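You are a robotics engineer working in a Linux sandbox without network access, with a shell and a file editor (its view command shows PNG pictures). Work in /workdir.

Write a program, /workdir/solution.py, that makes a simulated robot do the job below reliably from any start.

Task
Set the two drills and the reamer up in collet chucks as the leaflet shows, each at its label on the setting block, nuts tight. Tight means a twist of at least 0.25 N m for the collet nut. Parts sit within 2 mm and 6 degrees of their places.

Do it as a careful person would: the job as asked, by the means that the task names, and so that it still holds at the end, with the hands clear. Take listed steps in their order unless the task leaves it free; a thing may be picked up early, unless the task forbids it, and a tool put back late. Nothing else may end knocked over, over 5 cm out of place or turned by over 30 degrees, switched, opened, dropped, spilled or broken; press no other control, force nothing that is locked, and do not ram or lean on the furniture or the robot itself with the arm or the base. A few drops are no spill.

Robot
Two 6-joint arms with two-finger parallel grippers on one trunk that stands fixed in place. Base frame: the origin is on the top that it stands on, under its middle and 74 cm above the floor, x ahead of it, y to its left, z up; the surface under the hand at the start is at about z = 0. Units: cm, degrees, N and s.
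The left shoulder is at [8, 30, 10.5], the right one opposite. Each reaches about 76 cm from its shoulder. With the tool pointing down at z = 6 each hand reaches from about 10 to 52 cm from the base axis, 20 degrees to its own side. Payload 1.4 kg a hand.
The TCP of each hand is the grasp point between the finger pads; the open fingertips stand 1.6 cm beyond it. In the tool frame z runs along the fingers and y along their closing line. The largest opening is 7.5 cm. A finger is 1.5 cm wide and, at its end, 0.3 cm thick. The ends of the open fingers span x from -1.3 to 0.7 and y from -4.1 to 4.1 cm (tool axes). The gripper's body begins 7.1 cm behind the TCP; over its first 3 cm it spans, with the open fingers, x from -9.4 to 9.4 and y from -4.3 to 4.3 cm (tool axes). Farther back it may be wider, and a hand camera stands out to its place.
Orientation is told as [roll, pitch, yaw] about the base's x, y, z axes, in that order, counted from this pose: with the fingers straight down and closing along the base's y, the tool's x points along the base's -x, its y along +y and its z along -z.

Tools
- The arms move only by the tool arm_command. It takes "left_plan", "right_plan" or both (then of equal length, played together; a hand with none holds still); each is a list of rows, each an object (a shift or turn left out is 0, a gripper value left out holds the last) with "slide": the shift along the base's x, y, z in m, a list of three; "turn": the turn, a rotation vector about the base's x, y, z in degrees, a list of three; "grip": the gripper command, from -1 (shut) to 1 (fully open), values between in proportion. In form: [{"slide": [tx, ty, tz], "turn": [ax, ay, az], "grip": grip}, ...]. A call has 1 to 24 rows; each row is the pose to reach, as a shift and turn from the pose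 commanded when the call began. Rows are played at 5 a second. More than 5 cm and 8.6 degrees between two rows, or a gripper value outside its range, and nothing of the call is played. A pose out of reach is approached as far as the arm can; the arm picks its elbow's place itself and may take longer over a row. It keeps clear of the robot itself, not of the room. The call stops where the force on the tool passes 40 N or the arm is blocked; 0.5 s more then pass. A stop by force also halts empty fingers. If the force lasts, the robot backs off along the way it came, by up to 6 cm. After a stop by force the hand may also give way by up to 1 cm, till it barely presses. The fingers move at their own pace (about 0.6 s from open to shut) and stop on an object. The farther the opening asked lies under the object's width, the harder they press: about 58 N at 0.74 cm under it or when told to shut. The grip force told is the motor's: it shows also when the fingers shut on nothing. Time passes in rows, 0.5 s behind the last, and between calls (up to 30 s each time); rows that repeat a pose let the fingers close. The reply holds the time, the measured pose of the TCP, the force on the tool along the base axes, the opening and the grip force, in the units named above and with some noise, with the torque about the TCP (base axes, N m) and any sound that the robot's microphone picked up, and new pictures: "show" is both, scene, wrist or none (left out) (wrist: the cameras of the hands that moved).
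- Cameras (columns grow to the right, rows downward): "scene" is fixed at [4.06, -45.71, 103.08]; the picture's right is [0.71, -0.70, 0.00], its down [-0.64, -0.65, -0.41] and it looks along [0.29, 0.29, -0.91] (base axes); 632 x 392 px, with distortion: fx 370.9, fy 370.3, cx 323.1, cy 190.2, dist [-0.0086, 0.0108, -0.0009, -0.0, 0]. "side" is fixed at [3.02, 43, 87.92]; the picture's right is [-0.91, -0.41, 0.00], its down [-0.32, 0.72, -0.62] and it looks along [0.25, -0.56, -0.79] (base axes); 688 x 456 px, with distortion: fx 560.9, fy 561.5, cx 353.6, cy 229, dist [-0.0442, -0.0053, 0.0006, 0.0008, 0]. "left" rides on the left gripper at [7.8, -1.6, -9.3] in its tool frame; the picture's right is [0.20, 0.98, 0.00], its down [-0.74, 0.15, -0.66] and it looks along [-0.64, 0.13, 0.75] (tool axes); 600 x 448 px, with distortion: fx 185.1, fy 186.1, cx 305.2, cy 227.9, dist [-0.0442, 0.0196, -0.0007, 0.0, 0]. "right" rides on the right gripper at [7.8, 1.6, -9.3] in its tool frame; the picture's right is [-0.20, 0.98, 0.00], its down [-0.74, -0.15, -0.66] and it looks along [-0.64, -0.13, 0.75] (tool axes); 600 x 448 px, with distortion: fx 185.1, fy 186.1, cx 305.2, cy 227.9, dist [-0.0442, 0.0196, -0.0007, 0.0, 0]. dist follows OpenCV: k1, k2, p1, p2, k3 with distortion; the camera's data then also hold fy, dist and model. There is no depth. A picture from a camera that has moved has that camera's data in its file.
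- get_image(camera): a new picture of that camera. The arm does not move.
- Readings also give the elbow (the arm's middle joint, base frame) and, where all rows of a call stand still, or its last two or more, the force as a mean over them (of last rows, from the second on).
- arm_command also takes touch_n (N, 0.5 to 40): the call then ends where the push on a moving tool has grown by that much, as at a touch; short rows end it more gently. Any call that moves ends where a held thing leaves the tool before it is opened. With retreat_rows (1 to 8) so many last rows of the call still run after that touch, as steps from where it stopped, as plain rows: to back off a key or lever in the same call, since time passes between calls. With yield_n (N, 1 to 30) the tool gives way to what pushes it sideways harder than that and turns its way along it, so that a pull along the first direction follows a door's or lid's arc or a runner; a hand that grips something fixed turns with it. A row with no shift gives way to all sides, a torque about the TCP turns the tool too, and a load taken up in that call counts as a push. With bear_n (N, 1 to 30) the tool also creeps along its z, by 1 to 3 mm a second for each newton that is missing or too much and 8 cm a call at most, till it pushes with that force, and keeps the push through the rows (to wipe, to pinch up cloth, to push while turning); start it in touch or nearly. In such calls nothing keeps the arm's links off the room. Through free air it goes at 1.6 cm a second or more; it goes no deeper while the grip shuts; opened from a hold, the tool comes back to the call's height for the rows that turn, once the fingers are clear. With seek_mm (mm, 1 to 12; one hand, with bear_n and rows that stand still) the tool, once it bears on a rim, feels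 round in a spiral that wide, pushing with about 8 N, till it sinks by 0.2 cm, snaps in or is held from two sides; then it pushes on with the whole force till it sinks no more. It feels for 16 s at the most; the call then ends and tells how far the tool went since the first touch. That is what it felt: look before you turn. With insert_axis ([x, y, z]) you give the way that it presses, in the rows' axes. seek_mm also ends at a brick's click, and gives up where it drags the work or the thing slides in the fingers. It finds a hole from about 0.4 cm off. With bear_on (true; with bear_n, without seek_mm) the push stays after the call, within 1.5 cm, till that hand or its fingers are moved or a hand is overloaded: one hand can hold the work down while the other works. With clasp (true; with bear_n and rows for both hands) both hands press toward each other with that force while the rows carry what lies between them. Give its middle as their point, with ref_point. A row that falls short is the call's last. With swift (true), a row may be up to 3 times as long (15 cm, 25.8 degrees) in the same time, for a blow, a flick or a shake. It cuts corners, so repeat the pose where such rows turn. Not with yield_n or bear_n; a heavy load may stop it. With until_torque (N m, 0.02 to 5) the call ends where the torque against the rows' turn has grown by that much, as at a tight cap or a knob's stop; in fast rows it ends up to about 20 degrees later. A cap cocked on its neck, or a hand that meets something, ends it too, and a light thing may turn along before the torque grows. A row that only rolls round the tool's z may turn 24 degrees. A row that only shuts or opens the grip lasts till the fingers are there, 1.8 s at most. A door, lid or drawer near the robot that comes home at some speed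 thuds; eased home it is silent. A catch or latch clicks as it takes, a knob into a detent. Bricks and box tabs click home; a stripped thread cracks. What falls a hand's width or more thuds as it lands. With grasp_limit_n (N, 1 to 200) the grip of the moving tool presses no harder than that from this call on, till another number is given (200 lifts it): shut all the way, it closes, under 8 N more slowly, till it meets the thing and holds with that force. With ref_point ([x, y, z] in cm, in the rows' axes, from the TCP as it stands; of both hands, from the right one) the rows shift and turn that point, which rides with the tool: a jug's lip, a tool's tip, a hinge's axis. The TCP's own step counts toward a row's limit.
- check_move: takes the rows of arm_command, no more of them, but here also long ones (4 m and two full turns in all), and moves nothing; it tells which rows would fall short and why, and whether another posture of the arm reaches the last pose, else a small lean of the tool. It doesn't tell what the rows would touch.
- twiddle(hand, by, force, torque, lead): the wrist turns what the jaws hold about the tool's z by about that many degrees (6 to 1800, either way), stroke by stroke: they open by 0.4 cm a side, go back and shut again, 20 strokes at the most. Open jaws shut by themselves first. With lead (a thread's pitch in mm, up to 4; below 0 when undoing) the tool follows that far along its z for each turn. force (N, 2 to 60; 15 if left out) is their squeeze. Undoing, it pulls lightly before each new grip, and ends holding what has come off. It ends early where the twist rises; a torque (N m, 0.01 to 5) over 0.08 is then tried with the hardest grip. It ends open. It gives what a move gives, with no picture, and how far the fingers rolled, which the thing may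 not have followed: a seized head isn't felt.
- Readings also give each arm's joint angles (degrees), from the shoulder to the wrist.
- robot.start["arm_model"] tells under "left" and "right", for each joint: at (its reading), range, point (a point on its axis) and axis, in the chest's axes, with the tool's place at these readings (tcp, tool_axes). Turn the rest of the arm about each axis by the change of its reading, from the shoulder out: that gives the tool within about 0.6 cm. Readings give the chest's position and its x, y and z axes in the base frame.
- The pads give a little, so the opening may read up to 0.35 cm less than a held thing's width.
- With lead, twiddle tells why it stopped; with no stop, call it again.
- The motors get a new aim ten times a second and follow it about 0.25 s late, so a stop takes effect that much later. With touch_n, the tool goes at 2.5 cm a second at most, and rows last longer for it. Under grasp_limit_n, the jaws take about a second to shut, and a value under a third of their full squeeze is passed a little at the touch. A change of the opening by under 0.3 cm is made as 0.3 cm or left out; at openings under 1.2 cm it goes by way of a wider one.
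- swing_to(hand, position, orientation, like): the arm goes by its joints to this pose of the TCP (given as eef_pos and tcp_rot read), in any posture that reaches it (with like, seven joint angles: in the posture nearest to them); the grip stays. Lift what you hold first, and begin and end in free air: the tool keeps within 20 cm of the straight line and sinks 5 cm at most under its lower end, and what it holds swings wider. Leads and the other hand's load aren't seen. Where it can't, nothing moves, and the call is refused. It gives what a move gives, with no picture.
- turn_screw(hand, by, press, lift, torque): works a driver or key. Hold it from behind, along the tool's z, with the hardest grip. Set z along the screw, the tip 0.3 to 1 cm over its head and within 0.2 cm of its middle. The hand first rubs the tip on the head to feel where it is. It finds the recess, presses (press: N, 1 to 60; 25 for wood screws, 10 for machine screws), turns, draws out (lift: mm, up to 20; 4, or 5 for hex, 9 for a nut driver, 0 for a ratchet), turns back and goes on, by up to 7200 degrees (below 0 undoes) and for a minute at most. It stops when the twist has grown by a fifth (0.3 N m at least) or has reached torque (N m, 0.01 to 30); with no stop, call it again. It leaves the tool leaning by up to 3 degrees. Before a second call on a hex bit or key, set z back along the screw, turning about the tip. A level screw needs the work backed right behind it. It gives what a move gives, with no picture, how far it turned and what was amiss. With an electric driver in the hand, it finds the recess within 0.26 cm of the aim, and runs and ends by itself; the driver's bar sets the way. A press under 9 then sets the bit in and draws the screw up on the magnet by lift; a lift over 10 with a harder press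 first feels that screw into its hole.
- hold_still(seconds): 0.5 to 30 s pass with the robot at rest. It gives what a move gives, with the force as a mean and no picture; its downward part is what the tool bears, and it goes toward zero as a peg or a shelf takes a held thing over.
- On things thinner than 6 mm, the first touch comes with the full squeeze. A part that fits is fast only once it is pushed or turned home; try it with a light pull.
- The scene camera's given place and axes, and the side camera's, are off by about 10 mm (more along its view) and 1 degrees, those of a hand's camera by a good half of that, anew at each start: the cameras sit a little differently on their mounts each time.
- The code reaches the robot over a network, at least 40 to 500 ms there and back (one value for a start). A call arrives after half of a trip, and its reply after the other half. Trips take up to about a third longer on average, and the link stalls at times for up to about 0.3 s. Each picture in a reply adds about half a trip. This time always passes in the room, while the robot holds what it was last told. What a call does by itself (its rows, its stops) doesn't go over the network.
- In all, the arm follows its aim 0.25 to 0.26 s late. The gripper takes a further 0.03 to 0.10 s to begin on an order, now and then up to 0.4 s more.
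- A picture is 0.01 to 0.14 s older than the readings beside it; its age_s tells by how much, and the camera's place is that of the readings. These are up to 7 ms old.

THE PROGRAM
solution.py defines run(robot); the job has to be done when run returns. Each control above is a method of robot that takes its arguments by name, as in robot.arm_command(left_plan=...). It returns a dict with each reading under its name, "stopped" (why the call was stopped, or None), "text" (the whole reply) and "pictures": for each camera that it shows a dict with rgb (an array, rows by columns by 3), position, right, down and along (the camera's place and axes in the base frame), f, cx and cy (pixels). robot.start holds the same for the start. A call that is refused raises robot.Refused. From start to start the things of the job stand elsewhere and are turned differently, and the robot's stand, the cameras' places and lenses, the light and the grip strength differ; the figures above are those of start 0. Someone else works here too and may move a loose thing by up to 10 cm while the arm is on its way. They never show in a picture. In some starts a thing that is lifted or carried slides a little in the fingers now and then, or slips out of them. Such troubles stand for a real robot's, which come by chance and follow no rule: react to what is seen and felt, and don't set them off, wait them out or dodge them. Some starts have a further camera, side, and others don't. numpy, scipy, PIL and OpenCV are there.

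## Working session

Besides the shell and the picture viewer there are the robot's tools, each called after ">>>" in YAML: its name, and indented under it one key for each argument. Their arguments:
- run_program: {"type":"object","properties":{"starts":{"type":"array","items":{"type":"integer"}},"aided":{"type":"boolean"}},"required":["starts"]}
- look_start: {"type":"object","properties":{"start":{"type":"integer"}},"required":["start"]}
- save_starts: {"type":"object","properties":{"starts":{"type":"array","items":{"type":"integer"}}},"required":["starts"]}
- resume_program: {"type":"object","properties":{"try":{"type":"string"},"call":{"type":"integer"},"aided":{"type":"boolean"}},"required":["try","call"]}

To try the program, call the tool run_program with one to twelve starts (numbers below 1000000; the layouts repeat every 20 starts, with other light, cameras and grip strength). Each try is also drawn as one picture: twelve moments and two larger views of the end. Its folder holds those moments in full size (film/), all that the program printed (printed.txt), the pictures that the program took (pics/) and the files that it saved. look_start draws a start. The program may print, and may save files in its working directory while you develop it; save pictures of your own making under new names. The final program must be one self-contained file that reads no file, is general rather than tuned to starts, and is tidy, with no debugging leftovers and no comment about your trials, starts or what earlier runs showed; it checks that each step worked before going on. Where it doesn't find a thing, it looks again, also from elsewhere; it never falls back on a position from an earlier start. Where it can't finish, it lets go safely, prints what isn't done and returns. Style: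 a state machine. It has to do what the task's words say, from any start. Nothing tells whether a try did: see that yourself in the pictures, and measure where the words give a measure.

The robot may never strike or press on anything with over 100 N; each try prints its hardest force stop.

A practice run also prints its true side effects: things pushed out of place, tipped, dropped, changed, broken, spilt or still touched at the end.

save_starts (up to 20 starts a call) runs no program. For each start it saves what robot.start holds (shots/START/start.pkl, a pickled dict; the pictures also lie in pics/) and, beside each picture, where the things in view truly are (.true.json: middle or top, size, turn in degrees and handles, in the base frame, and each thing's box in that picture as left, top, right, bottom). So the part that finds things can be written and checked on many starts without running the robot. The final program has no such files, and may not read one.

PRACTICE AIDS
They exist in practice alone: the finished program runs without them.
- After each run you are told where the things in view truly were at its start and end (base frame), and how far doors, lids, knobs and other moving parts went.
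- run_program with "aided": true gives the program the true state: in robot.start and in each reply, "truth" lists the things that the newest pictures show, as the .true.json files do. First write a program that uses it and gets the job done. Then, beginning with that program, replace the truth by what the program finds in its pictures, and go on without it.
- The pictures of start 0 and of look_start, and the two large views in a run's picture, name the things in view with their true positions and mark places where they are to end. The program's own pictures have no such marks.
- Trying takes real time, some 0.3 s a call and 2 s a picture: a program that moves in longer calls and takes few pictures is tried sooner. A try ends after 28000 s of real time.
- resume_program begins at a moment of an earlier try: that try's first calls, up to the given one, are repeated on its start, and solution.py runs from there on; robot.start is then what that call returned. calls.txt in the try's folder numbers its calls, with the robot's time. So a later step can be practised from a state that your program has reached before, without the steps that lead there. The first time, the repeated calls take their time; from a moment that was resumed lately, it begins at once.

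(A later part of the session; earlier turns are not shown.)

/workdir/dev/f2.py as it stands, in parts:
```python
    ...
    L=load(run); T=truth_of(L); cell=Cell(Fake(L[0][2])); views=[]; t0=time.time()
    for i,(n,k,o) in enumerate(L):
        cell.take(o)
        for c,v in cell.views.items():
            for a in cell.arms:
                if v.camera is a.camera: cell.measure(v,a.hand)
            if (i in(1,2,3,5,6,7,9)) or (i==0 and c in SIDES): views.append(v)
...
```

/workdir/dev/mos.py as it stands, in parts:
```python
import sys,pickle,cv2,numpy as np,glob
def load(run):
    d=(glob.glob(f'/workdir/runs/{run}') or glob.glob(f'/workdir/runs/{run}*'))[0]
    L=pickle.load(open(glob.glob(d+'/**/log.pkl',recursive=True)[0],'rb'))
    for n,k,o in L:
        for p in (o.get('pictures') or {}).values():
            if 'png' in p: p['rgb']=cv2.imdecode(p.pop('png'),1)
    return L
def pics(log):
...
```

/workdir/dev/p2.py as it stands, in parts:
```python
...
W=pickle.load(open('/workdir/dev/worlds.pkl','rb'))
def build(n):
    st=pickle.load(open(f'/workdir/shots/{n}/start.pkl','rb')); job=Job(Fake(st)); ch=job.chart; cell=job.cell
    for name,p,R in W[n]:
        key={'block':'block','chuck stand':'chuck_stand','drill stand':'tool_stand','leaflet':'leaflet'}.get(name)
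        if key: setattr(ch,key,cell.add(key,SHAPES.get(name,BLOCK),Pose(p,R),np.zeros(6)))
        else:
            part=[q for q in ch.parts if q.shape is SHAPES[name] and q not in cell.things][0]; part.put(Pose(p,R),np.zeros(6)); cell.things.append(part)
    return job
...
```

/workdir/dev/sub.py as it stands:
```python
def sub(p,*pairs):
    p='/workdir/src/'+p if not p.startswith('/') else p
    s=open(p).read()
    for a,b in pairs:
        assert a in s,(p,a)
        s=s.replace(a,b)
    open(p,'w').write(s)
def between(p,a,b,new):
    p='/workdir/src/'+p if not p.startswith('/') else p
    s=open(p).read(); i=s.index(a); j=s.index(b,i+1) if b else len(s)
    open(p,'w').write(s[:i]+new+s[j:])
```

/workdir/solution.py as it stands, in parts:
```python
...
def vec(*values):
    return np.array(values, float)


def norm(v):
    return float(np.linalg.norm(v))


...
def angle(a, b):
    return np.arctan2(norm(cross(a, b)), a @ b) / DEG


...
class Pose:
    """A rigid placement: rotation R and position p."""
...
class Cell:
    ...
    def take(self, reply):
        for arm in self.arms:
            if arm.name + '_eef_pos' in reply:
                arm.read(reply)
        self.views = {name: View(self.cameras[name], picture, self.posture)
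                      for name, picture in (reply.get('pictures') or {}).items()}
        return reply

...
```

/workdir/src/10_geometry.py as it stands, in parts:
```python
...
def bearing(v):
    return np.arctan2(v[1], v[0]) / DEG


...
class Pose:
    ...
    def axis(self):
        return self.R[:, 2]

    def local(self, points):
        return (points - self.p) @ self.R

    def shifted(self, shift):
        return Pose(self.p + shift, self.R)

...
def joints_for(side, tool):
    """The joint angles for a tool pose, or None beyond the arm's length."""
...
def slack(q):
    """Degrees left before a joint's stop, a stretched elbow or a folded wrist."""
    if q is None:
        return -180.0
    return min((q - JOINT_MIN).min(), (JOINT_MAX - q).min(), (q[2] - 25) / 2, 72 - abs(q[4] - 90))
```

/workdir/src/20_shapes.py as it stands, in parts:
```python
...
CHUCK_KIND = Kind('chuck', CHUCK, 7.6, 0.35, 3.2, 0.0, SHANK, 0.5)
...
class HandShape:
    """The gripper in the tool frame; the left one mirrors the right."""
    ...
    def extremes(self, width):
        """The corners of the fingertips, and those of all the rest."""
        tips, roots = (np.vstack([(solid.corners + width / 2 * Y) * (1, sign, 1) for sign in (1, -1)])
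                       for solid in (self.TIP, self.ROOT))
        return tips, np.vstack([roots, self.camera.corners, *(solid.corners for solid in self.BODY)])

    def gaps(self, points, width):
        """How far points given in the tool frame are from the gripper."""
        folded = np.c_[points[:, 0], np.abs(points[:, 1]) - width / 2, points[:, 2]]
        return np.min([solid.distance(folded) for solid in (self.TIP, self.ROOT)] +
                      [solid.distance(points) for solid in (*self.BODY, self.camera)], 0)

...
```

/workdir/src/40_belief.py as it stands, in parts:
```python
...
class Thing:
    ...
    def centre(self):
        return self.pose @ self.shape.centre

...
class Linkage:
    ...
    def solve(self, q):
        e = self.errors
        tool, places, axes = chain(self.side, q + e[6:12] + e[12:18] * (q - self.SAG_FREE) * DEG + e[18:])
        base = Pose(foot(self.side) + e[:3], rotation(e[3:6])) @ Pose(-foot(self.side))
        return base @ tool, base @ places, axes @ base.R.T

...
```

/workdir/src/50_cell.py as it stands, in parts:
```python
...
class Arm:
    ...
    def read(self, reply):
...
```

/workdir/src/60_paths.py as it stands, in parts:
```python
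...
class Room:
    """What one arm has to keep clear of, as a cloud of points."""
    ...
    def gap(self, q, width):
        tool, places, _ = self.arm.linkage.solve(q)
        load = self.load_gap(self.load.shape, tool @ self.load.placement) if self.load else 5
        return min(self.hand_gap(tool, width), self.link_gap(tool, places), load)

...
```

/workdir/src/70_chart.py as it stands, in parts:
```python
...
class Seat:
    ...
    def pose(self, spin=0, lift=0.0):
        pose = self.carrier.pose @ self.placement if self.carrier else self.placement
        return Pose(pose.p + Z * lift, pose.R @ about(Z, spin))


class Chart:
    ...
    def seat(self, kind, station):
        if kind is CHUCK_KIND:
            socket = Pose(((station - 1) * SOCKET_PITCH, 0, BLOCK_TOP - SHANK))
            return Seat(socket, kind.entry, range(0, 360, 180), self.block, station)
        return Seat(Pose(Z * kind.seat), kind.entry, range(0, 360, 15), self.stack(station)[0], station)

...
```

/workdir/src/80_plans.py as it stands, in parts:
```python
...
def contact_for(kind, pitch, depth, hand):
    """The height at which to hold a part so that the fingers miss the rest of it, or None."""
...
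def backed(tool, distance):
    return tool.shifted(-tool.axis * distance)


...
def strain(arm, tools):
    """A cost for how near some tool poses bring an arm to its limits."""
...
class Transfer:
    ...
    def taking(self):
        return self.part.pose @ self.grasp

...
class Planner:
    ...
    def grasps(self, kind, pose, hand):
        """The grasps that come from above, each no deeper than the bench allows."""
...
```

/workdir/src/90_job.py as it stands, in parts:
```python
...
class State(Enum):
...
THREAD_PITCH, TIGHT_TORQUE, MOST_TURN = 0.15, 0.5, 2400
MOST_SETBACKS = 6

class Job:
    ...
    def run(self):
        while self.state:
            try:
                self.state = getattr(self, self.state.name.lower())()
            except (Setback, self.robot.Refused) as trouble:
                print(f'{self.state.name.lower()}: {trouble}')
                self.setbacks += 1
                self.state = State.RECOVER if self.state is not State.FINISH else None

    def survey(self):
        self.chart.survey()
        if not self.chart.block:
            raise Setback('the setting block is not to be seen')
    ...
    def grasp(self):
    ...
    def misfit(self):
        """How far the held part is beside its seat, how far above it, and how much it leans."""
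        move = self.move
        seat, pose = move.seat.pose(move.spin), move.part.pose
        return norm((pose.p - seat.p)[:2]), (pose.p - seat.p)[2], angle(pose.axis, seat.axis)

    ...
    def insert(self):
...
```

View /workdir/start0/pics/000_scene.png

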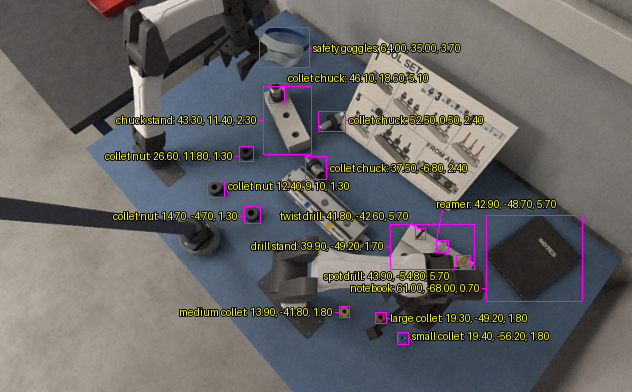

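View /workdir/start0/pics/000_side.png

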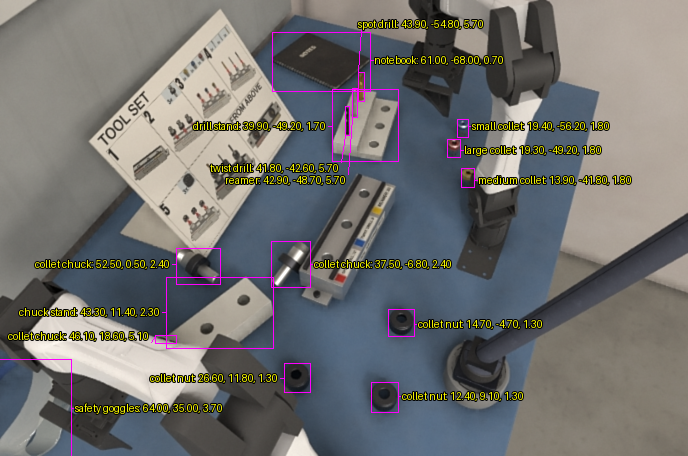

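```bash
cd /workdir && cat > dev/p3.py <<'E'
exec(open('/workdir/dev/p2.py').read().split("if __name__")[0])
ims=[]
for n in (0,15,13):
    job=build(n); cell=job.cell; part=max((p for p in job.chart.parts if abs(p.pose.axis[2])<.5),key=lambda p:p.centre[0])
    print(n,job.chart.leaflet and job.chart.leaflet.pose.p,job.chart.chuck_stand.pose.p,part.centre,part.pose.axis)
    for arm in cell.arms:
        room=Room(arm,[part],True); res=[]
        for g,style,az in job.planner.grasps(part.kind,part.pose,arm.hand.shape):
            t=part.pose@g; q=arm.linkage.joints_for(t)
            s=min(slack(arm.linkage.joints_for(x)) for x in (t,backed(t,5.5),t.shifted(Z*2.5)))
            if s>-5: res.append((round(room.gap(q,5.2),1),round(s),style[0],round(t.R[2,1],1)))
        print(' ',arm.name,[tuple(map(float,r)) for r in sorted(res)[::-1][:12]],len(res))
E
python3 dev/p3.py; python3 - <<'E'
exec(open('/workdir/dev/p2.py').read().split("if __name__")[0])
h=HandShape(1)
for p in PITCHES: print(p,contact_for(CHUCK_KIND,p,0.35,h),end='; ')
for n in W: print(n,[(p,round(bearing(R[:,0]))) for name,p,R in W[n] if name=='leaflet'])
E
```

```text
0 None [43.3 11.4  0. ] [52.5  0.5  2.4] [ 0.99 -0.1   0.  ]
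  left [(0.1, 19.0, 118.0, -0.5), (0.1, 10.0, 118.0, -0.3), (-0.7, 13.0, 128.0, 0.0), (-0.8, 21.0, 128.0, -0.3), (-0.8, 0.0, 128.0, 0.3), (-0.9, 27.0, 128.0, -0.5)] 6
  right [(0.6, 9.0, 105.0, 0.5), (0.5, 22.0, 118.0, 0.5), (0.4, 10.0, 118.0, 0.3), (-0.8, 29.0, 128.0, 0.5), (-1.0, 20.0, 128.0, 0.3), (-1.3, 7.0, 128.0, 0.0)] 6
15 [ 65.7  -11.1    0.05] [42.3 10.6  0. ] [52.2  9.1  2.4] [ 0.95 -0.31  0.  ]
  left [(0.2, 18.0, 118.0, -0.3), (0.1, 20.0, 118.0, -0.5), (0.1, 16.0, 118.0, 0.0), (-0.5, 14.0, 118.0, 0.3), (-0.7, 29.0, 128.0, -0.5), (-0.9, 11.0, 118.0, 0.5), (-1.2, 27.0, 128.0, -0.3), (-1.3, 26.0, 128.0, 0.0), (-1.7, 25.0, 128.0, 0.3), (-1.9, 24.0, 128.0, 0.5)] 10
  right [(0.6, -1.0, 105.0, 0.5), (0.3, 15.0, 118.0, 0.5), (-0.8, 20.0, 128.0, 0.5)] 3
13 None [40.3  4.   0. ] [53.8 11.2  2.1] [ 1. -0.  0.]
  left [(0.7, 11.0, 105.0, -0.5), (0.6, -4.0, 105.0, -0.3), (0.2, 25.0, 118.0, -0.5), (0.2, 13.0, 118.0, 0.0), (0.1, 20.0, 118.0, -0.3), (0.1, 3.0, 118.0, 0.3), (-0.9, 33.0, 128.0, -0.5), (-1.1, 28.0, 128.0, -0.3), (-1.1, 24.0, 128.0, 0.0), (-1.3, 19.0, 128.0, 0.3), (-1.7, 13.0, 128.0, 0.5)] 11
  right [(-1.0, 12.0, 128.0, 0.5)] 1
8 7.6; 15 7.6; 25 7.6; 35 7.6; 45 7.6; 53 7.6; 60 7.6; 75 7.6; 90 7.6; 105 7.6; 118 7.8999999999999995; 128 8.2; 140 None; 155 None; 170 None; -15 7.6; -35 7.6; -50 7.6; -60 7.6; -75 8.2; -90 None; -110 None; -130 None; 0 []
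1 []
2 [(array([65.1 ,  3.9 ,  0.05]), -46)]
3 [(array([ 61.6 , -23.4 ,   0.05]), -89)]
4 [(array([ 60.6 , -25.7 ,   0.05]), -89)]
5 [(array([ 58.6 , -30.3 ,   0.05]), -83)]
6 [(array([ 65.3 , -31.1 ,   0.05]), -91)]
7 [(array([ 62.  , -35.5 ,   0.05]), -94)]
8 []
9 [(array([ 60.9 , -28.5 ,   0.05]), -90)]
10 [(array([ 61.8 , -20.  ,   0.05]), -94)]
11 [(array([ 63.2 , -17.5 ,   0.05]), -84)]
12 [(array([ 62.3 , -25.7 ,   0.05]), -95)]
13 []
14 [(array([ 64.7 , -16.5 ,   0.05]), -88)]
15 [(array([ 65.7 , -11.1 ,   0.05]), -93)]
16 [(array([ 62.6 , -16.7 ,   0.05]), -94)]
17 [(array([ 56.1 , -19.  ,   0.05]), -87)]
18 [(array([ 64.3 , -18.9 ,   0.05]), -84)]
19 [(array([ 64.8 , -26.3 ,   0.05]), -95)]
```

```bash
cd /workdir && cat > dev/p4.py <<'E'
exec(open('/workdir/dev/p2.py').read().split("if __name__")[0])
for n in (0,15):
    job=build(n); cell=job.cell; part=max((p for p in job.chart.parts if abs(p.pose.axis[2])<.5),key=lambda p:p.centre[0])
    pl=job.planner; kind=part.kind; pose=part.pose
    for arm in cell.arms:
        here=Room(arm,[part],True)
        for held,style,az in pl.grasps(kind,pose,arm.hand.shape):
            tool=pose@held; tools=[tool,backed(tool,2.5),backed(tool,STAND_OFF),tool.shifted(Z*2.5)]
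            s=strain(arm,tools)
            if s<np.inf:
                q=arm.linkage.joints_for(tool); t,places,_=arm.linkage.solve(q)
                shape=arm.hand.shape
                near=here.tree.query_ball_point(tool @ vec(-1, 0, -8), 17); gaps=shape.gaps(tool.local(here.points[near]),5.2)
                print(n,arm.name,style,round(az),round(tool.R[2,1],2),'strain %.2f'%s,[round(here.gap(arm.linkage.joints_for(t),5.2),2) for t in tools],'ext',[round(tool.p[2]+(c@tool.R[2]).min(),2) for c in shape.extremes(5.2)],'near',here.points[near][gaps.argmin()],tool.local(here.points[near][gaps.argmin()]))
E
python3 dev/p4.py
```

```text
0 left (128, np.float64(0.4)) -90 0.0 strain 0.31 [np.float64(-0.73), np.float64(0.02), np.float64(1.66), np.float64(0.57)] ext [np.float64(1.03), np.float64(2.59)] near [42.94  0.7   4.6 ] [ 9.07 -0.8  -9.48]
0 left (118, np.float64(0.9)) 240 -0.5 strain 0.26 [np.float64(0.12), np.float64(1.47), np.float64(3.01), np.float64(1.85)] ext [np.float64(0.2), np.float64(2.02)] near [43.6   3.17  4.6 ] [ 9.76  0.4  -7.43]
0 left (128, np.float64(1.0)) 240 -0.5 strain 0.19 [np.float64(-0.89), np.float64(0.07), np.float64(1.45), np.float64(0.51)] ext [np.float64(0.22), np.float64(1.83)] near [43.36  1.79  4.6 ] [ 8.91 -0.81 -8.59]
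0 left (118, np.float64(0.4)) 255 -0.26 strain 0.35 [np.float64(0.11), np.float64(1.67), np.float64(3.43), np.float64(1.84)] ext [np.float64(0.35), np.float64(2.51)] near [43.57  2.34  4.6 ] [ 9.91  0.3  -7.54]
0 left (128, np.float64(0.4)) 255 -0.26 strain 0.19 [np.float64(-0.77), np.float64(0.03), np.float64(1.55), np.float64(0.51)] ext [np.float64(0.35), np.float64(2.27)] near [43.15  1.25  4.6 ] [ 9.03 -0.8  -9.28]
0 right (128, np.float64(0.4)) -90 0.0 strain 0.58 [np.float64(-1.33), np.float64(-0.03), np.float64(1.66), np.float64(0.37)] ext [np.float64(1.03), np.float64(2.59)] near [43.99  3.44  4.6 ] [ 8.47  2.03 -9.01]
0 right (118, np.float64(0.4)) -75 0.26 strain 0.37 [np.float64(0.37), np.float64(1.68), np.float64(3.79), np.float64(1.9)] ext [np.float64(0.35), np.float64(2.51)] near [43.57  2.34  4.6 ] [10.12  1.44 -7.13]
0 right (128, np.float64(0.4)) -75 0.26 strain 0.26 [np.float64(-0.96), np.float64(-0.03), np.float64(1.64), np.float64(0.59)] ext [np.float64(0.35), np.float64(2.27)] near [43.99  3.44  4.6 ] [ 8.84  2.53 -8.54]
0 right (105, np.float64(0.8)) -60 0.5 strain 0.48 [np.float64(0.62), np.float64(4.31), np.float64(5.0), np.float64(4.21)] ext [np.float64(0.2), np.float64(2.22)] near [42.63 -0.12  4.6 ] [11.71 -0.33 -5.17]
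0 right (118, np.float64(0.9)) -60 0.5 strain 0.23 [np.float64(0.53), np.float64(1.89), np.float64(4.04), np.float64(1.89)] ext [np.float64(0.2), np.float64(2.02)] near [42.94  0.7   4.6 ] [10.33  0.41 -7.21]
0 right (128, np.float64(1.0)) -60 0.5 strain 0.20 [np.float64(-0.77), np.float64(0.17), np.float64(2.09), np.float64(0.59)] ext [np.float64(0.22), np.float64(1.83)] near [42.94  0.7   4.6 ] [ 9.    0.41 -8.96]
15 left (118, np.float64(0.4)) -90 0.0 strain 0.19 [np.float64(0.15), np.float64(1.77), np.float64(3.74), np.float64(1.76)] ext [np.float64(1.03), np.float64(3.37)] near [43.17 10.56  4.6 ] [ 9.95 -1.4  -7.38]
15 left (128, np.float64(0.4)) -90 0.0 strain 0.12 [np.float64(-1.28), np.float64(-0.01), np.float64(1.67), np.float64(0.37)] ext [np.float64(1.03), np.float64(2.59)] near [43.8  10.43  4.6 ] [ 8.18 -1.33 -8.78]
15 left (118, np.float64(0.4)) -75 0.26 strain 0.29 [np.float64(-0.48), np.float64(0.98), np.float64(2.72), np.float64(1.18)] ext [np.float64(0.35), np.float64(2.51)] near [42.7   8.32  4.6 ] [ 9.32 -2.98 -8.04]
15 left (128, np.float64(0.4)) -75 0.26 strain 0.19 [np.float64(-1.65), np.float64(-0.5), np.float64(0.9), np.float64(-0.22)] ext [np.float64(0.35), np.float64(1.68)] near [43.56  9.31  4.6 ] [ 7.74 -1.82 -9.16]
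15 left (118, np.float64(0.9)) -60 0.5 strain 0.49 [np.float64(-0.85), np.float64(0.45), np.float64(1.78), np.float64(0.73)] ext [np.float64(0.2), np.float64(2.02)] near [42.58  7.77  4.6 ] [ 8.83 -2.57 -8.35]
15 left (128, np.float64(1.0)) -60 0.5 strain 0.36 [np.float64(-1.91), np.float64(-0.83), np.float64(0.46), np.float64(-0.25)] ext [np.float64(0.22), np.float64(1.23)] near [42.82  8.88  4.6 ] [ 7.77 -1.59 -9.45]
15 left (118, np.float64(0.9)) 240 -0.5 strain 0.32 [np.float64(0.12), np.float64(1.48), np.float64(3.09), np.float64(1.38)] ext [np.float64(0.2), np.float64(2.02)] near [44.01 13.6   4.6 ] [ 9.81  0.41 -7.46]
15 left (128, np.float64(1.0)) 240 -0.5 strain 0.25 [np.float64(-0.72), np.float64(0.1), np.float64(1.5), np.float64(0.67)] ext [np.float64(0.22), np.float64(1.83)] near [43.56 12.81  4.6 ] [ 8.86 -0.35 -8.88]
15 left (118, np.float64(0.4)) 255 -0.26 strain 0.20 [np.float64(0.16), np.float64(1.61), np.float64(3.35), np.float64(1.39)] ext [np.float64(0.35), np.float64(2.51)] near [44.27 12.66  4.6 ] [ 9.52  0.34 -7.34]
15 left (128, np.float64(0.4)) 255 -0.26 strain 0.14 [np.float64(-1.17), np.float64(-0.08), np.float64(1.54), np.float64(0.49)] ext [np.float64(0.35), np.float64(2.27)] near [44.03 11.55  4.6 ] [ 8.35 -0.76 -8.76]
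15 right (118, np.float64(0.9)) -60 0.5 strain 0.39 [np.float64(0.26), np.float64(1.46), np.float64(3.04), np.float64(1.77)] ext [np.float64(0.2), np.float64(2.02)] near [43.17 10.56  4.6 ] [ 9.76 -0.11 -7.24]
15 right (128, np.float64(1.0)) -60 0.5 strain 0.39 [np.float64(-0.79), np.float64(-0.0), np.float64(1.54), np.float64(0.68)] ext [np.float64(0.22), np.float64(1.83)] near [43.92 10.99  4.6 ] [ 8.18  0.44 -8.29]
```

```bash
cd /workdir && N=5 python3 dev/p2.py 0 15 13
```

```text
0 28s ch2 l53(26,19) chR r105(12,33) ch1 r53(33,23) FAIL no chuck is within reach
15 7s ch2 r15(23,32) ch1 l35(35,20) FAIL no chuck is within reach
13 12s ch2 r15(22,35) ch1 r15(17,35) chR l105(13,21) ch0 r-50(12,22) me2 r15(39,29)
```

```bash
cd /workdir && ls runs/014_start31 | head -20; ls runs/014_start31/pics | head; ls runs/010_start31/pics | head -20; head -12 runs/010_start31/calls.txt | cut -c1-200; du -sh runs; df -h /workdir | tail -1; cat runs/010_start31/pics/$(ls runs/010_start31/pics | grep json | tail -1) | head -30
```

```text
calls.txt
ck_106.pkl
film
film.png
log.pkl
notes.txt
pics
printed.txt
solution.py
097_right.json
097_right.png
116_right.json
116_right.png
131_right.json
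131_right.png
144_right.json
144_right.png
145_right.json
145_right.png
000_left.json
000_left.png
000_right.json
000_right.png
000_scene.json
000_scene.png
000_side.json
000_side.png
001_right.json
001_right.png
002_right.json
002_right.png
004_right.json
004_right.png
007_left.json
007_left.png
008_left.json
008_left.png
009_left.json
009_left.png
1 3.1 s arm_command
2 5.7 s arm_command
3 8.2 s arm_command
4 12.4 s arm_command
5 14.4 s arm_command
6 16.6 s arm_command
7 19.0 s arm_command
8 24.1 s arm_command
9 24.1 s get_image
10 41.7 s arm_command
11 43.3 s arm_command
12 44.7 s arm_command
594M	runs
/dev/vda        252G  2.2G   80G   3% /
{"position": [21.37, -10.35, 18.42], "right": [0.6489, 0.751, 0.1225], "down": [0.3078, -0.4063, 0.8604], "along": [0.6958, -0.5205, -0.4948], "f": 185.1, "cx": 305.2, "cy": 227.9, "fy": 186.1, "dist": [-0.0442, 0.0196, -0.0007, 0.0, 0], "model": "radial", "age_s": 0.115}
```

```bash
cd /workdir && cat > dev/rec.py <<'E'
import pickle, traceback, os, glob, time
LOG=[]; BASE=[0]
_out=open('notes.txt','w')
np.set_printoptions(precision=2, suppress=True, linewidth=250)
def callno(): return len(LOG)-1+BASE[0]
def note(*a):
    print('[%d]'%callno(),*[round(float(x),2) if isinstance(x,(float,np.floating)) else x for x in a],file=_out,flush=True)
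def _strip(o):
    o=dict(o)
    if o.get('pictures'): o['pictures']={c:{k:v for k,v in p.items() if k!='rgb'} for c,p in o['pictures'].items()}
    return o
class Rec:
    def __init__(self, robot):
        self._r = robot; LOG.append(('start', {}, _strip(robot.start))); self.start = robot.start; self.Refused = robot.Refused
    def __getattr__(self, name):
        f = getattr(self._r, name)
        def call(**kw):
            try: out = f(**kw)
            except self.Refused as e:
                LOG.append((name,kw,{'refused':str(e)})); note('REFUSED',e); raise
            LOG.append((name, kw, _strip(out)))
            if out.get('stopped'): note('   stopped:',out['stopped'][:90])
            if 'heard' in out.get('text',''): note('   ',[l for l in out['text'].split('\n') if 'heard' in l])
            return out
        return call
def _consts():
    c={}
    for n,v in list(globals().items()):
        if n.isupper() and isinstance(v,(Shape,Kind)): c[n]=v
        if n.isupper() and isinstance(v,list) and v and isinstance(v[0],(Shape,Kind)): c.update({n+str(i):x for i,x in enumerate(v)})
    for n,v in list(c.items()):
        for i,h in enumerate(getattr(v,'holds',())): c[n+'.hold%d'%i]=h
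    c.update({n:v for n,v in globals().items() if isinstance(v,type) and v.__module__==Pose.__module__})
    c.update({'State.'+s.name:s for s in State})
    return c
def checkpoint(obj):
    ids={id(v):n for n,v in _consts().items()}
    class P(pickle.Pickler):
        def persistent_id(s,o):
            if isinstance(o,Rec): return 'robot'
            if isinstance(o,View): return 'view'
            return ids.get(id(o))
    os.makedirs('ck',exist_ok=True)
    with open('ck/%d.pkl'%callno(),'wb') as f: P(f).dump(obj)
def restore(r,run,call):
    c=_consts(); c['robot']=r; c['view']=None; BASE[0]=call
    class U(pickle.Unpickler):
        def persistent_load(s,n): return c[n]
    return U(open(glob.glob('/workdir/runs/%s/ck/%d.pkl'%(run,call))[0],'rb')).load()
def save_log():
    pickle.dump([('skip',{},{})]*BASE[0]+LOG, open('log.pkl', 'wb'))
def last(): return [o for n,k,o in LOG[-4:] if 'time' in o and 'right_width' in o][-1]
def st(arm,tag=''):
    o=last(); note(tag,'p',arm.pose.p,'w',arm.width,'F',arm.force,'T',arm.torque)
def truth(name,near):
    T=next((o['truth'] for n,k,o in LOG[::-1] if o.get('truth')),[])
    ts=[t for t in T if t['name']==name]
    if ts:
        t=min(ts,key=lambda t:norm(near-t['centre'])); return 'true-est %s yaw %s tilt %s'%(np.array(t['centre'])-near,t['yaw'],t['tilt'])
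    return ''
def desc(part):
    return '%s %s yaw %.1f tilt %.1f %s'%(part.name,part.centre,bearing(part.pose.R[:,0]),angle(part.pose.axis,Z),truth('collet '+part.name if part.name in('chuck','nut') else part.name,part.centre))
def run(robot):
    r = Rec(robot)
    try: main(r)
    except Exception: traceback.print_exc(); traceback.print_exc(file=_out)
    finally: save_log(); _out.close()
E
cat > dev/job.py <<'E'
RESUME=None; LIMIT=None
def _wrap(cls,name,after):
    f=getattr(cls,name)
    def g(self,*a,**k):
        out=f(self,*a,**k); after(self,out,*a,**k); return out
    setattr(cls,name,g)
def _fit(f): return 'sup %.2f len %d off %.1f'%(f.support,f.length,norm(f.offset)) if f else 'NOFIT'
_wrap(Cell,'track',lambda s,o,view,thing,*a,**k: note('  track',desc(thing),_fit(o)))
_wrap(Job,'see_load',lambda s,o: note('  load',np.round(s.misfit(),2) if s.move.spin is not None else '', 'F',s.move.arm.force,'w',s.move.arm.width))
def _moved(s,o,*a,**k):
    if k.get('touch_n') or k.get('until_torque') and o['stopped'] or k.get('bear_n'): st(s,'  play')
_wrap(Arm,'play',_moved)
_wrap(Arm,'grip',lambda s,o,*a,**k: st(s,'  grip'))
_print=print
def print(*a,**k):
    if 'file' not in k: note('!!',*a)
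    _print(*a,**k)
def main(r):
    if r.start['time']>1:
        job=restore(r,*RESUME); job.robot=job.cell.robot=r; job.cell.take(r.start)
    else: job=Job(r)
    while job.state:
        checkpoint(job); s=job.state; t=time.process_time()
        note('==',s.name,'t=%.0f'%last()['time'],'cpu=%.0f'%t)
        job.step()
        if s.name in('SURVEY','SEARCH'):
            for th in job.cell.things[1:]: note('   ',desc(th))
        if s is State.CHOOSE and job.state is State.APPROACH:
            m=job.move; note('   plan',m.arm.name,desc(m.part),'->',m.seat.station,'pitch %.0f'%np.degrees(np.arctan2(-m.grasp.R[2,0],-m.grasp.R[2,2])),'tilt %.0f'%angle(m.taking().axis,-Z))
        save_log()
        if LIMIT and LIMIT(job): break
    note('END t=%.0f cpu=%.0f'%(last()['time'],time.process_time()))
E
cat > dev/build.sh <<'E'
#!/bin/bash
# build.sh job.py ['python line' ...] -> solution.py with recorder ; build.sh final -> clean
cd /workdir
if [ "$1" = final ]; then cat src/*.py > solution.py; else cat src/*.py dev/rec.py dev/$1 > solution.py; shift; for l in "$@"; do echo "$l" >> solution.py; done; fi
python3 -m py_compile solution.py
E
python3 - <<'E'
import sys; sys.path.insert(0,'/workdir/dev')
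from sub import *
sub('90_job.py',("""        while self.state:
            try:
                self.state = getattr(self, self.state.name.lower())()
            except (Setback, self.robot.Refused) as trouble:
                print(f'{self.state.name.lower()}: {trouble}')
                self.setbacks += 1
                self.state = State.RECOVER if self.state is not State.FINISH else None
""","""        while self.state:
            self.step()

    def step(self):
        try:
            self.state = getattr(self, self.state.name.lower())()
        except (Setback, self.robot.Refused) as trouble:
            print(f'{self.state.name.lower()}: {trouble}')
            self.setbacks += 1
            self.state = State.RECOVER if self.state is not State.FINISH else None
"""),("MOST_SETBACKS = 6","MOST_SETBACKS = 2"))
between('/workdir/dev/mos.py',"    for n,k,o in L:","    return L","""    for i,(n,k,o) in enumerate(L):
        for c,p in list((o.get('pictures') or {}).items()):
            if 'png' in p: p['rgb']=cv2.imdecode(p.pop('png'),1)
            else: o['pictures'][c]=Lazy(p,'%s/pics/%03d_%s.png'%(d,i,c))
""")
sub('/workdir/dev/mos.py',("def load(run):","""class Lazy(dict):
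    def __init__(s,p,f): dict.__init__(s,p); s.f=f
    def __missing__(s,k):
        if k=='rgb': return cv2.imread(s.f)[:,:,::-1].copy()
        raise KeyError(k)
def load(run):"""))
E
dev/build.sh job.py "LIMIT=lambda job: sum(p.station is not None for p in job.chart.parts)>=10 and job.state is State.TIGHTEN"; echo ok
```

```text
ok
```

>>> run_program:
  starts: [4,31,26,29,23,36]
  aided: true

```text
start 4: the program ran to its end; ended at 289 s after 105 calls; force stops 0; side effects: none; picture: runs/015_start4/film.png
truly, at the start (base frame, cm): collet chuck middle [44.9, 24.7, 4.5], turned 87.0 degrees; large collet middle [11.7, -47.6, 1.8], turned 165.0 degrees; spot drill middle [37.0, -53.2, 5.7], turned -90.0 degrees; collet chuck middle [40.3, 6.4, 5.1], turned -95.0 degrees; small collet middle [29.2, -60.4, 1.8], turned -87.0 degrees; twist drill middle [37.0, -40.8, 5.7], turned -90.0 degrees; collet chuck middle [39.6, -1.3, 5.1], turned -95.0 degrees; medium collet middle [24.4, -38.2, 1.8], turned 105.0 degrees; reamer middle [37.0, -47.0, 5.7], turned -90.0 degrees; collet nut middle [31.2, 17.3, 1.3], turned -118.0 degrees; collet nut middle [22.5, 18.0, 1.3], turned 98.0 degrees; collet nut middle [26.5, 4.0, 1.3], turned 129.0 degrees; drill stand middle [34.0, -47.0, 1.7], turned -90.0 degrees; safety goggles middle [64.0, 35.0, 3.7], turned -70.0 degrees; chuck stand middle [40.3, 6.4, 2.3], turned -95.0 degrees; leaflet middle [60.6, -25.7, 13.3], turned -89.0 degrees
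truly, at the end (base frame, cm): collet chuck middle [31.0, -9.5, 5.3], turned 89.0 degrees; large collet middle [31.0, -9.5, 9.2], turned -28.0 degrees; spot drill middle [37.0, -53.2, 5.7], turned -90.0 degrees; collet chuck middle [31.0, -18.0, 5.3], turned -89.0 degrees; small collet middle [29.2, -60.4, 1.8], turned -87.0 degrees; twist drill middle [37.0, -40.8, 5.7], turned -90.0 degrees; collet chuck middle [31.0, -26.5, 5.3], turned -89.0 degrees; medium collet middle [31.0, -26.5, 9.2], turned 138.0 degrees; reamer middle [37.0, -47.0, 5.7], turned -90.0 degrees; collet nut middle [31.2, 17.3, 1.3], turned -118.0 degrees; collet nut middle [22.5, 18.0, 1.3], turned 98.0 degrees; collet nut middle [26.5, 4.0, 1.3], turned 129.0 degrees; drill stand middle [34.0, -47.0, 1.7], turned -90.0 degrees
approach: the small collet is not where it was
approach: the large collet is not where it was
choose: no small collet is within reach

start 31: the program ran to its end; ended at 255 s after 106 calls; force stops 0; side effects: none; picture: runs/015_start31/film.png
truly, at the start (base frame, cm): collet chuck middle [42.5, 20.5, 5.1], turned -86.0 degrees; large collet middle [20.2, -52.2, 1.8], turned -2.0 degrees; spot drill middle [42.2, -47.9, 5.7], turned -75.0 degrees; collet chuck middle [26.0, 5.5, 4.5], turned 25.0 degrees; small collet middle [21.3, -56.6, 1.8], turned -89.0 degrees; twist drill middle [38.9, -36.0, 5.7], turned -75.0 degrees; collet chuck middle [41.8, -11.4, 4.5], turned 145.0 degrees; medium collet middle [18.0, -41.4, 1.8], turned 116.0 degrees; reamer middle [40.5, -41.9, 5.7], turned -75.0 degrees; collet nut middle [29.9, 14.4, 1.3], turned 66.0 degrees; collet nut middle [12.6, 2.1, 1.3], turned 8.0 degrees; collet nut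 middle [21.3, -12.0, 1.3], turned 91.0 degrees; drill stand middle [37.7, -42.7, 1.7], turned -75.0 degrees; chuck stand middle [43.1, 12.8, 2.3], turned -86.0 degrees; safety goggles middle [64.0, 35.0, 3.7], turned -70.0 degrees; leaflet middle [63.2, -17.5, 13.3], turned -84.0 degrees
truly, at the end (base frame, cm): collet chuck middle [31.0, -9.5, 5.3], turned -90.0 degrees; large collet middle [31.0, -9.5, 9.2], turned 102.0 degrees; spot drill middle [42.2, -47.9, 5.7], turned -75.0 degrees; collet chuck middle [31.0, -18.0, 5.3], turned -90.0 degrees; small collet middle [27.2, -52.2, 1.1], turned -22.0 degrees; twist drill middle [38.9, -36.0, 5.7], turned -75.0 degrees; collet chuck middle [31.0, -26.5, 5.3], turned 90.0 degrees; medium collet middle [31.0, -26.5, 9.2], turned -150.0 degrees; reamer middle [40.5, -41.9, 5.7], turned -75.0 degrees; collet nut middle [29.9, 14.4, 1.3], turned 66.0 degrees; collet nut middle [12.6, 2.1, 1.3], turned 8.0 degrees; collet nut middle [21.3, -12.0, 1.3], turned 91.0 degrees; drill stand middle [37.7, -42.7, 1.7], turned -75.0 degrees
carry: the small collet is no longer held properly
choose: no small collet is within reach
choose: no small collet is within reach

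start 26: the program ran to its end; ended at 260 s after 87 calls; force stops 0; side effects: none; picture: runs/015_start26/film.png
truly, at the start (base frame, cm): collet chuck middle [36.5, 5.7, 4.5], turned 62.0 degrees; large collet middle [27.6, -60.2, 1.8], turned 174.0 degrees; spot drill middle [41.3, -57.5, 5.7], turned -113.0 degrees; collet chuck middle [46.6, 4.0, 5.1], turned -92.0 degrees; small collet middle [20.4, -62.6, 1.8], turned -20.0 degrees; twist drill middle [46.1, -46.1, 5.7], turned -113.0 degrees; collet chuck middle [46.3, -3.7, 5.1], turned -92.0 degrees; medium collet middle [19.7, -32.2, 1.8], turned 136.0 degrees; reamer middle [43.7, -51.8, 5.7], turned -113.0 degrees; collet nut middle [16.3, 19.7, 1.3], turned 11.0 degrees; collet nut middle [14.7, -4.0, 1.3], turned -156.0 degrees; collet nut middle [29.6, -8.6, 1.3], turned -83.0 degrees; safety goggles middle [64.0, 25.0, 3.7], turned -70.0 degrees; drill stand middle [40.9, -50.6, 1.7], turned -113.0 degrees; leaflet middle [65.3, -31.1, 13.3], turned -91.0 degrees; chuck stand middle [46.6, 4.0, 2.3], turned -92.0 degrees
truly, at the end (base frame, cm): collet chuck middle [31.0, -28.0, 5.3], turned 90.0 degrees; large collet middle [31.0, -19.5, 9.2], turned -112.0 degrees; spot drill middle [41.3, -57.5, 5.7], turned -113.0 degrees; collet chuck middle [31.0, -19.5, 5.3], turned -90.0 degrees; small collet middle [20.4, -62.6, 1.8], turned -20.0 degrees; twist drill middle [46.1, -46.1, 5.7], turned -113.0 degrees; collet chuck middle [31.0, -36.5, 5.3], turned -90.0 degrees; medium collet middle [19.7, -32.2, 1.8], turned 136.0 degrees; reamer middle [43.7, -51.8, 5.7], turned -113.0 degrees; collet nut middle [16.3, 19.7, 1.3], turned 11.0 degrees; collet nut middle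 [14.7, -4.0, 1.3], turned -156.0 degrees; collet nut middle [29.6, -8.6, 1.3], turned -83.0 degrees; drill stand middle [40.9, -50.6, 1.7], turned -113.0 degrees
choose: no medium collet is within reach
approach: the small collet is not where it was
grasp: the small collet is not where it was

start 29: the program ran to its end; ended at 388 s after 146 calls; force stops 0; side effects: none; picture: runs/015_start29/film.png
truly, at the start (base frame, cm): collet chuck middle [26.3, 29.8, 4.5], turned 116.0 degrees; large collet middle [21.2, -53.6, 1.8], turned 9.0 degrees; spot drill middle [35.5, -56.9, 5.7], turned -92.0 degrees; collet chuck middle [25.5, 14.4, 4.5], turned 173.0 degrees; small collet middle [22.3, -47.6, 1.8], turned 102.0 degrees; twist drill middle [36.0, -44.5, 5.7], turned -92.0 degrees; collet chuck middle [39.7, -4.6, 5.1], turned -75.0 degrees; medium collet middle [26.4, -41.9, 1.8], turned -93.0 degrees; reamer middle [35.7, -50.7, 5.7], turned -92.0 degrees; collet nut middle [16.8, 18.3, 1.3], turned -14.0 degrees; collet nut middle [20.9, -5.6, 1.3], turned 4.0 degrees; collet nut middle [27.1, -3.1, 1.3], turned 3.0 degrees; drill stand middle [32.7, -50.6, 1.7], turned -92.0 degrees; safety goggles middle [59.0, 30.0, 3.7], turned -70.0 degrees; chuck stand middle [37.7, 2.9, 2.3], turned -75.0 degrees; leaflet middle [60.9, -28.5, 13.3], turned -90.0 degrees
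truly, at the end (base frame, cm): collet chuck middle [26.0, -14.5, 5.3], turned 90.0 degrees; large collet middle [26.0, -14.5, 9.2], turned 102.0 degrees; spot drill middle [26.0, -14.5, 11.7], turned -15.0 degrees; collet chuck middle [26.0, -31.5, 5.3], turned 89.0 degrees; small collet middle [25.9, -23.0, 9.2], turned 177.0 degrees; twist drill middle [25.9, -23.0, 11.7], turned -47.0 degrees; collet chuck middle [26.0, -23.0, 5.3], turned -90.0 degrees; medium collet middle [26.0, -31.5, 9.2], turned -65.0 degrees; reamer middle [26.0, -31.5, 11.7], turned -64.0 degrees; collet nut middle [16.8, 18.3, 1.3], turned -14.0 degrees; collet nut middle [20.9, -5.6, 1.3], turned 4.0 degrees; collet nut middle [27.1, -3.1, 1.3], turned 3.0 degrees; drill stand middle [32.7, -50.6, 1.7], turned -92.0 degrees
release: the spot drill does not sit in its place
approach: the spot drill is not where it was
approach: the spot drill is not where it was

start 23: the program ran to its end; ended at 484 s after 200 calls; force stops 0; side effects: none; picture: runs/015_start23/film.png
truly, at the start (base frame, cm): collet chuck middle [32.3, 18.6, 4.5], turned 149.0 degrees; large collet middle [20.4, -56.0, 1.8], turned -40.0 degrees; spot drill middle [40.8, -64.2, 5.7], turned -106.0 degrees; collet chuck middle [25.0, 3.0, 2.1], turned -96.0 degrees; small collet middle [14.6, -60.1, 1.8], turned -23.0 degrees; twist drill middle [44.2, -52.3, 5.7], turned -106.0 degrees; collet chuck middle [46.6, -11.2, 4.5], turned 88.0 degrees; medium collet middle [26.7, -43.1, 1.8], turned 127.0 degrees; reamer middle [42.5, -58.3, 5.7], turned -106.0 degrees; collet nut middle [20.2, 8.9, 1.3], turned 92.0 degrees; collet nut middle [10.6, 0.2, 1.3], turned -1.0 degrees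; collet nut middle [15.5, -13.7, 1.3], turned 109.0 degrees; drill stand middle [39.6, -57.5, 1.7], turned -106.0 degrees; safety goggles middle [64.0, 25.0, 3.7], turned -70.0 degrees; chuck stand middle [37.9, 0.1, 2.3], turned -91.0 degrees; leaflet middle [61.6, -23.4, 13.3], turned -89.0 degrees
truly, at the end (base frame, cm): collet chuck middle [31.0, -28.0, 5.3], turned 90.0 degrees; large collet middle [31.0, -19.5, 9.2], turned 33.0 degrees; spot drill middle [40.7, -64.3, 5.7], turned -106.0 degrees; collet chuck middle [31.0, -19.5, 5.3], turned 90.0 degrees; small collet middle [30.9, -28.0, 9.2], turned 52.0 degrees; twist drill middle [42.2, -27.5, 0.4], turned 31.0 degrees; collet chuck middle [31.0, -36.5, 5.3], turned 90.0 degrees; medium collet middle [31.0, -36.5, 9.2], turned -156.0 degrees; reamer middle [31.0, -36.5, 11.7], turned -91.0 degrees; collet nut middle [20.2, 8.9, 1.3], turned 92.0 degrees; collet nut middle [10.6, 0.2, 1.3], turned -1.0 degrees; collet nut middle [15.5, -13.7, 1.3], turned 109.0 degrees; drill stand middle [39.6, -57.5, 1.7], turned -106.0 degrees
insert: the twist drill does not go in
insert: the twist drill does not go in
insert: the twist drill does not go in
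finish: the twist drill is no longer held properly

start 36: the program ran to its end; ended at 289 s after 121 calls; force stops 0; side effects: none; picture: runs/015_start36/film.png
truly, at the start (base frame, cm): collet chuck middle [36.7, 40.2, 4.5], turned 177.0 degrees; large collet middle [23.3, -35.3, 1.8], turned -62.0 degrees; spot drill middle [46.4, -39.9, 5.7], turned -79.0 degrees; collet chuck middle [49.5, 20.6, 4.5], turned -163.0 degrees; small collet middle [23.4, -44.0, 1.8], turned -139.0 degrees; twist drill middle [44.1, -27.7, 5.7], turned -79.0 degrees; collet chuck middle [44.9, 8.5, 4.5], turned -180.0 degrees; medium collet middle [21.1, -24.6, 1.8], turned 116.0 degrees; reamer middle [45.2, -33.8, 5.7], turned -79.0 degrees; collet nut middle [29.3, 29.9, 1.3], turned -89.0 degrees; collet nut middle [18.1, 15.3, 1.3], turned -144.0 degrees; collet nut middle [15.8, 6.0, 1.3], turned -117.0 degrees; chuck stand middle [39.0, 22.0, 2.3], turned -90.0 degrees; drill stand middle [42.3, -34.4, 1.7], turned -79.0 degrees; leaflet middle [62.6, -16.7, 13.3], turned -94.0 degrees; safety goggles middle [64.0, 45.0, 3.7], turned -70.0 degrees
truly, at the end (base frame, cm): collet chuck middle [31.0, 0.5, 5.3], turned 90.0 degrees; large collet middle [23.3, -35.3, 1.8], turned -62.0 degrees; spot drill middle [46.4, -39.9, 5.7], turned -79.0 degrees; collet chuck middle [31.0, -8.0, 5.3], turned 89.0 degrees; small collet middle [31.0, -8.0, 9.2], turned -49.0 degrees; twist drill middle [44.1, -27.7, 5.7], turned -79.0 degrees; collet chuck middle [31.0, -16.5, 5.3], turned 89.0 degrees; medium collet middle [31.0, -16.5, 9.2], turned 147.0 degrees; reamer middle [45.2, -33.8, 5.7], turned -79.0 degrees; collet nut middle [29.3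, 29.9, 1.3], turned -89.0 degrees; collet nut middle [18.1, 15.3, 1.3], turned -144.0 degrees; collet nut middle [15.8, 6.0, 1.3], turned -117.0 degrees; drill stand middle [42.3, -34.4, 1.7], turned -79.0 degrees; chuck stand middle [39.0, 22.0, 2.3], turned -90.0 degrees
grasp: the hand does not get to the large collet: None
grasp: the hand does not get to the large collet: None
grasp: the hand does not get to the large collet: None
```

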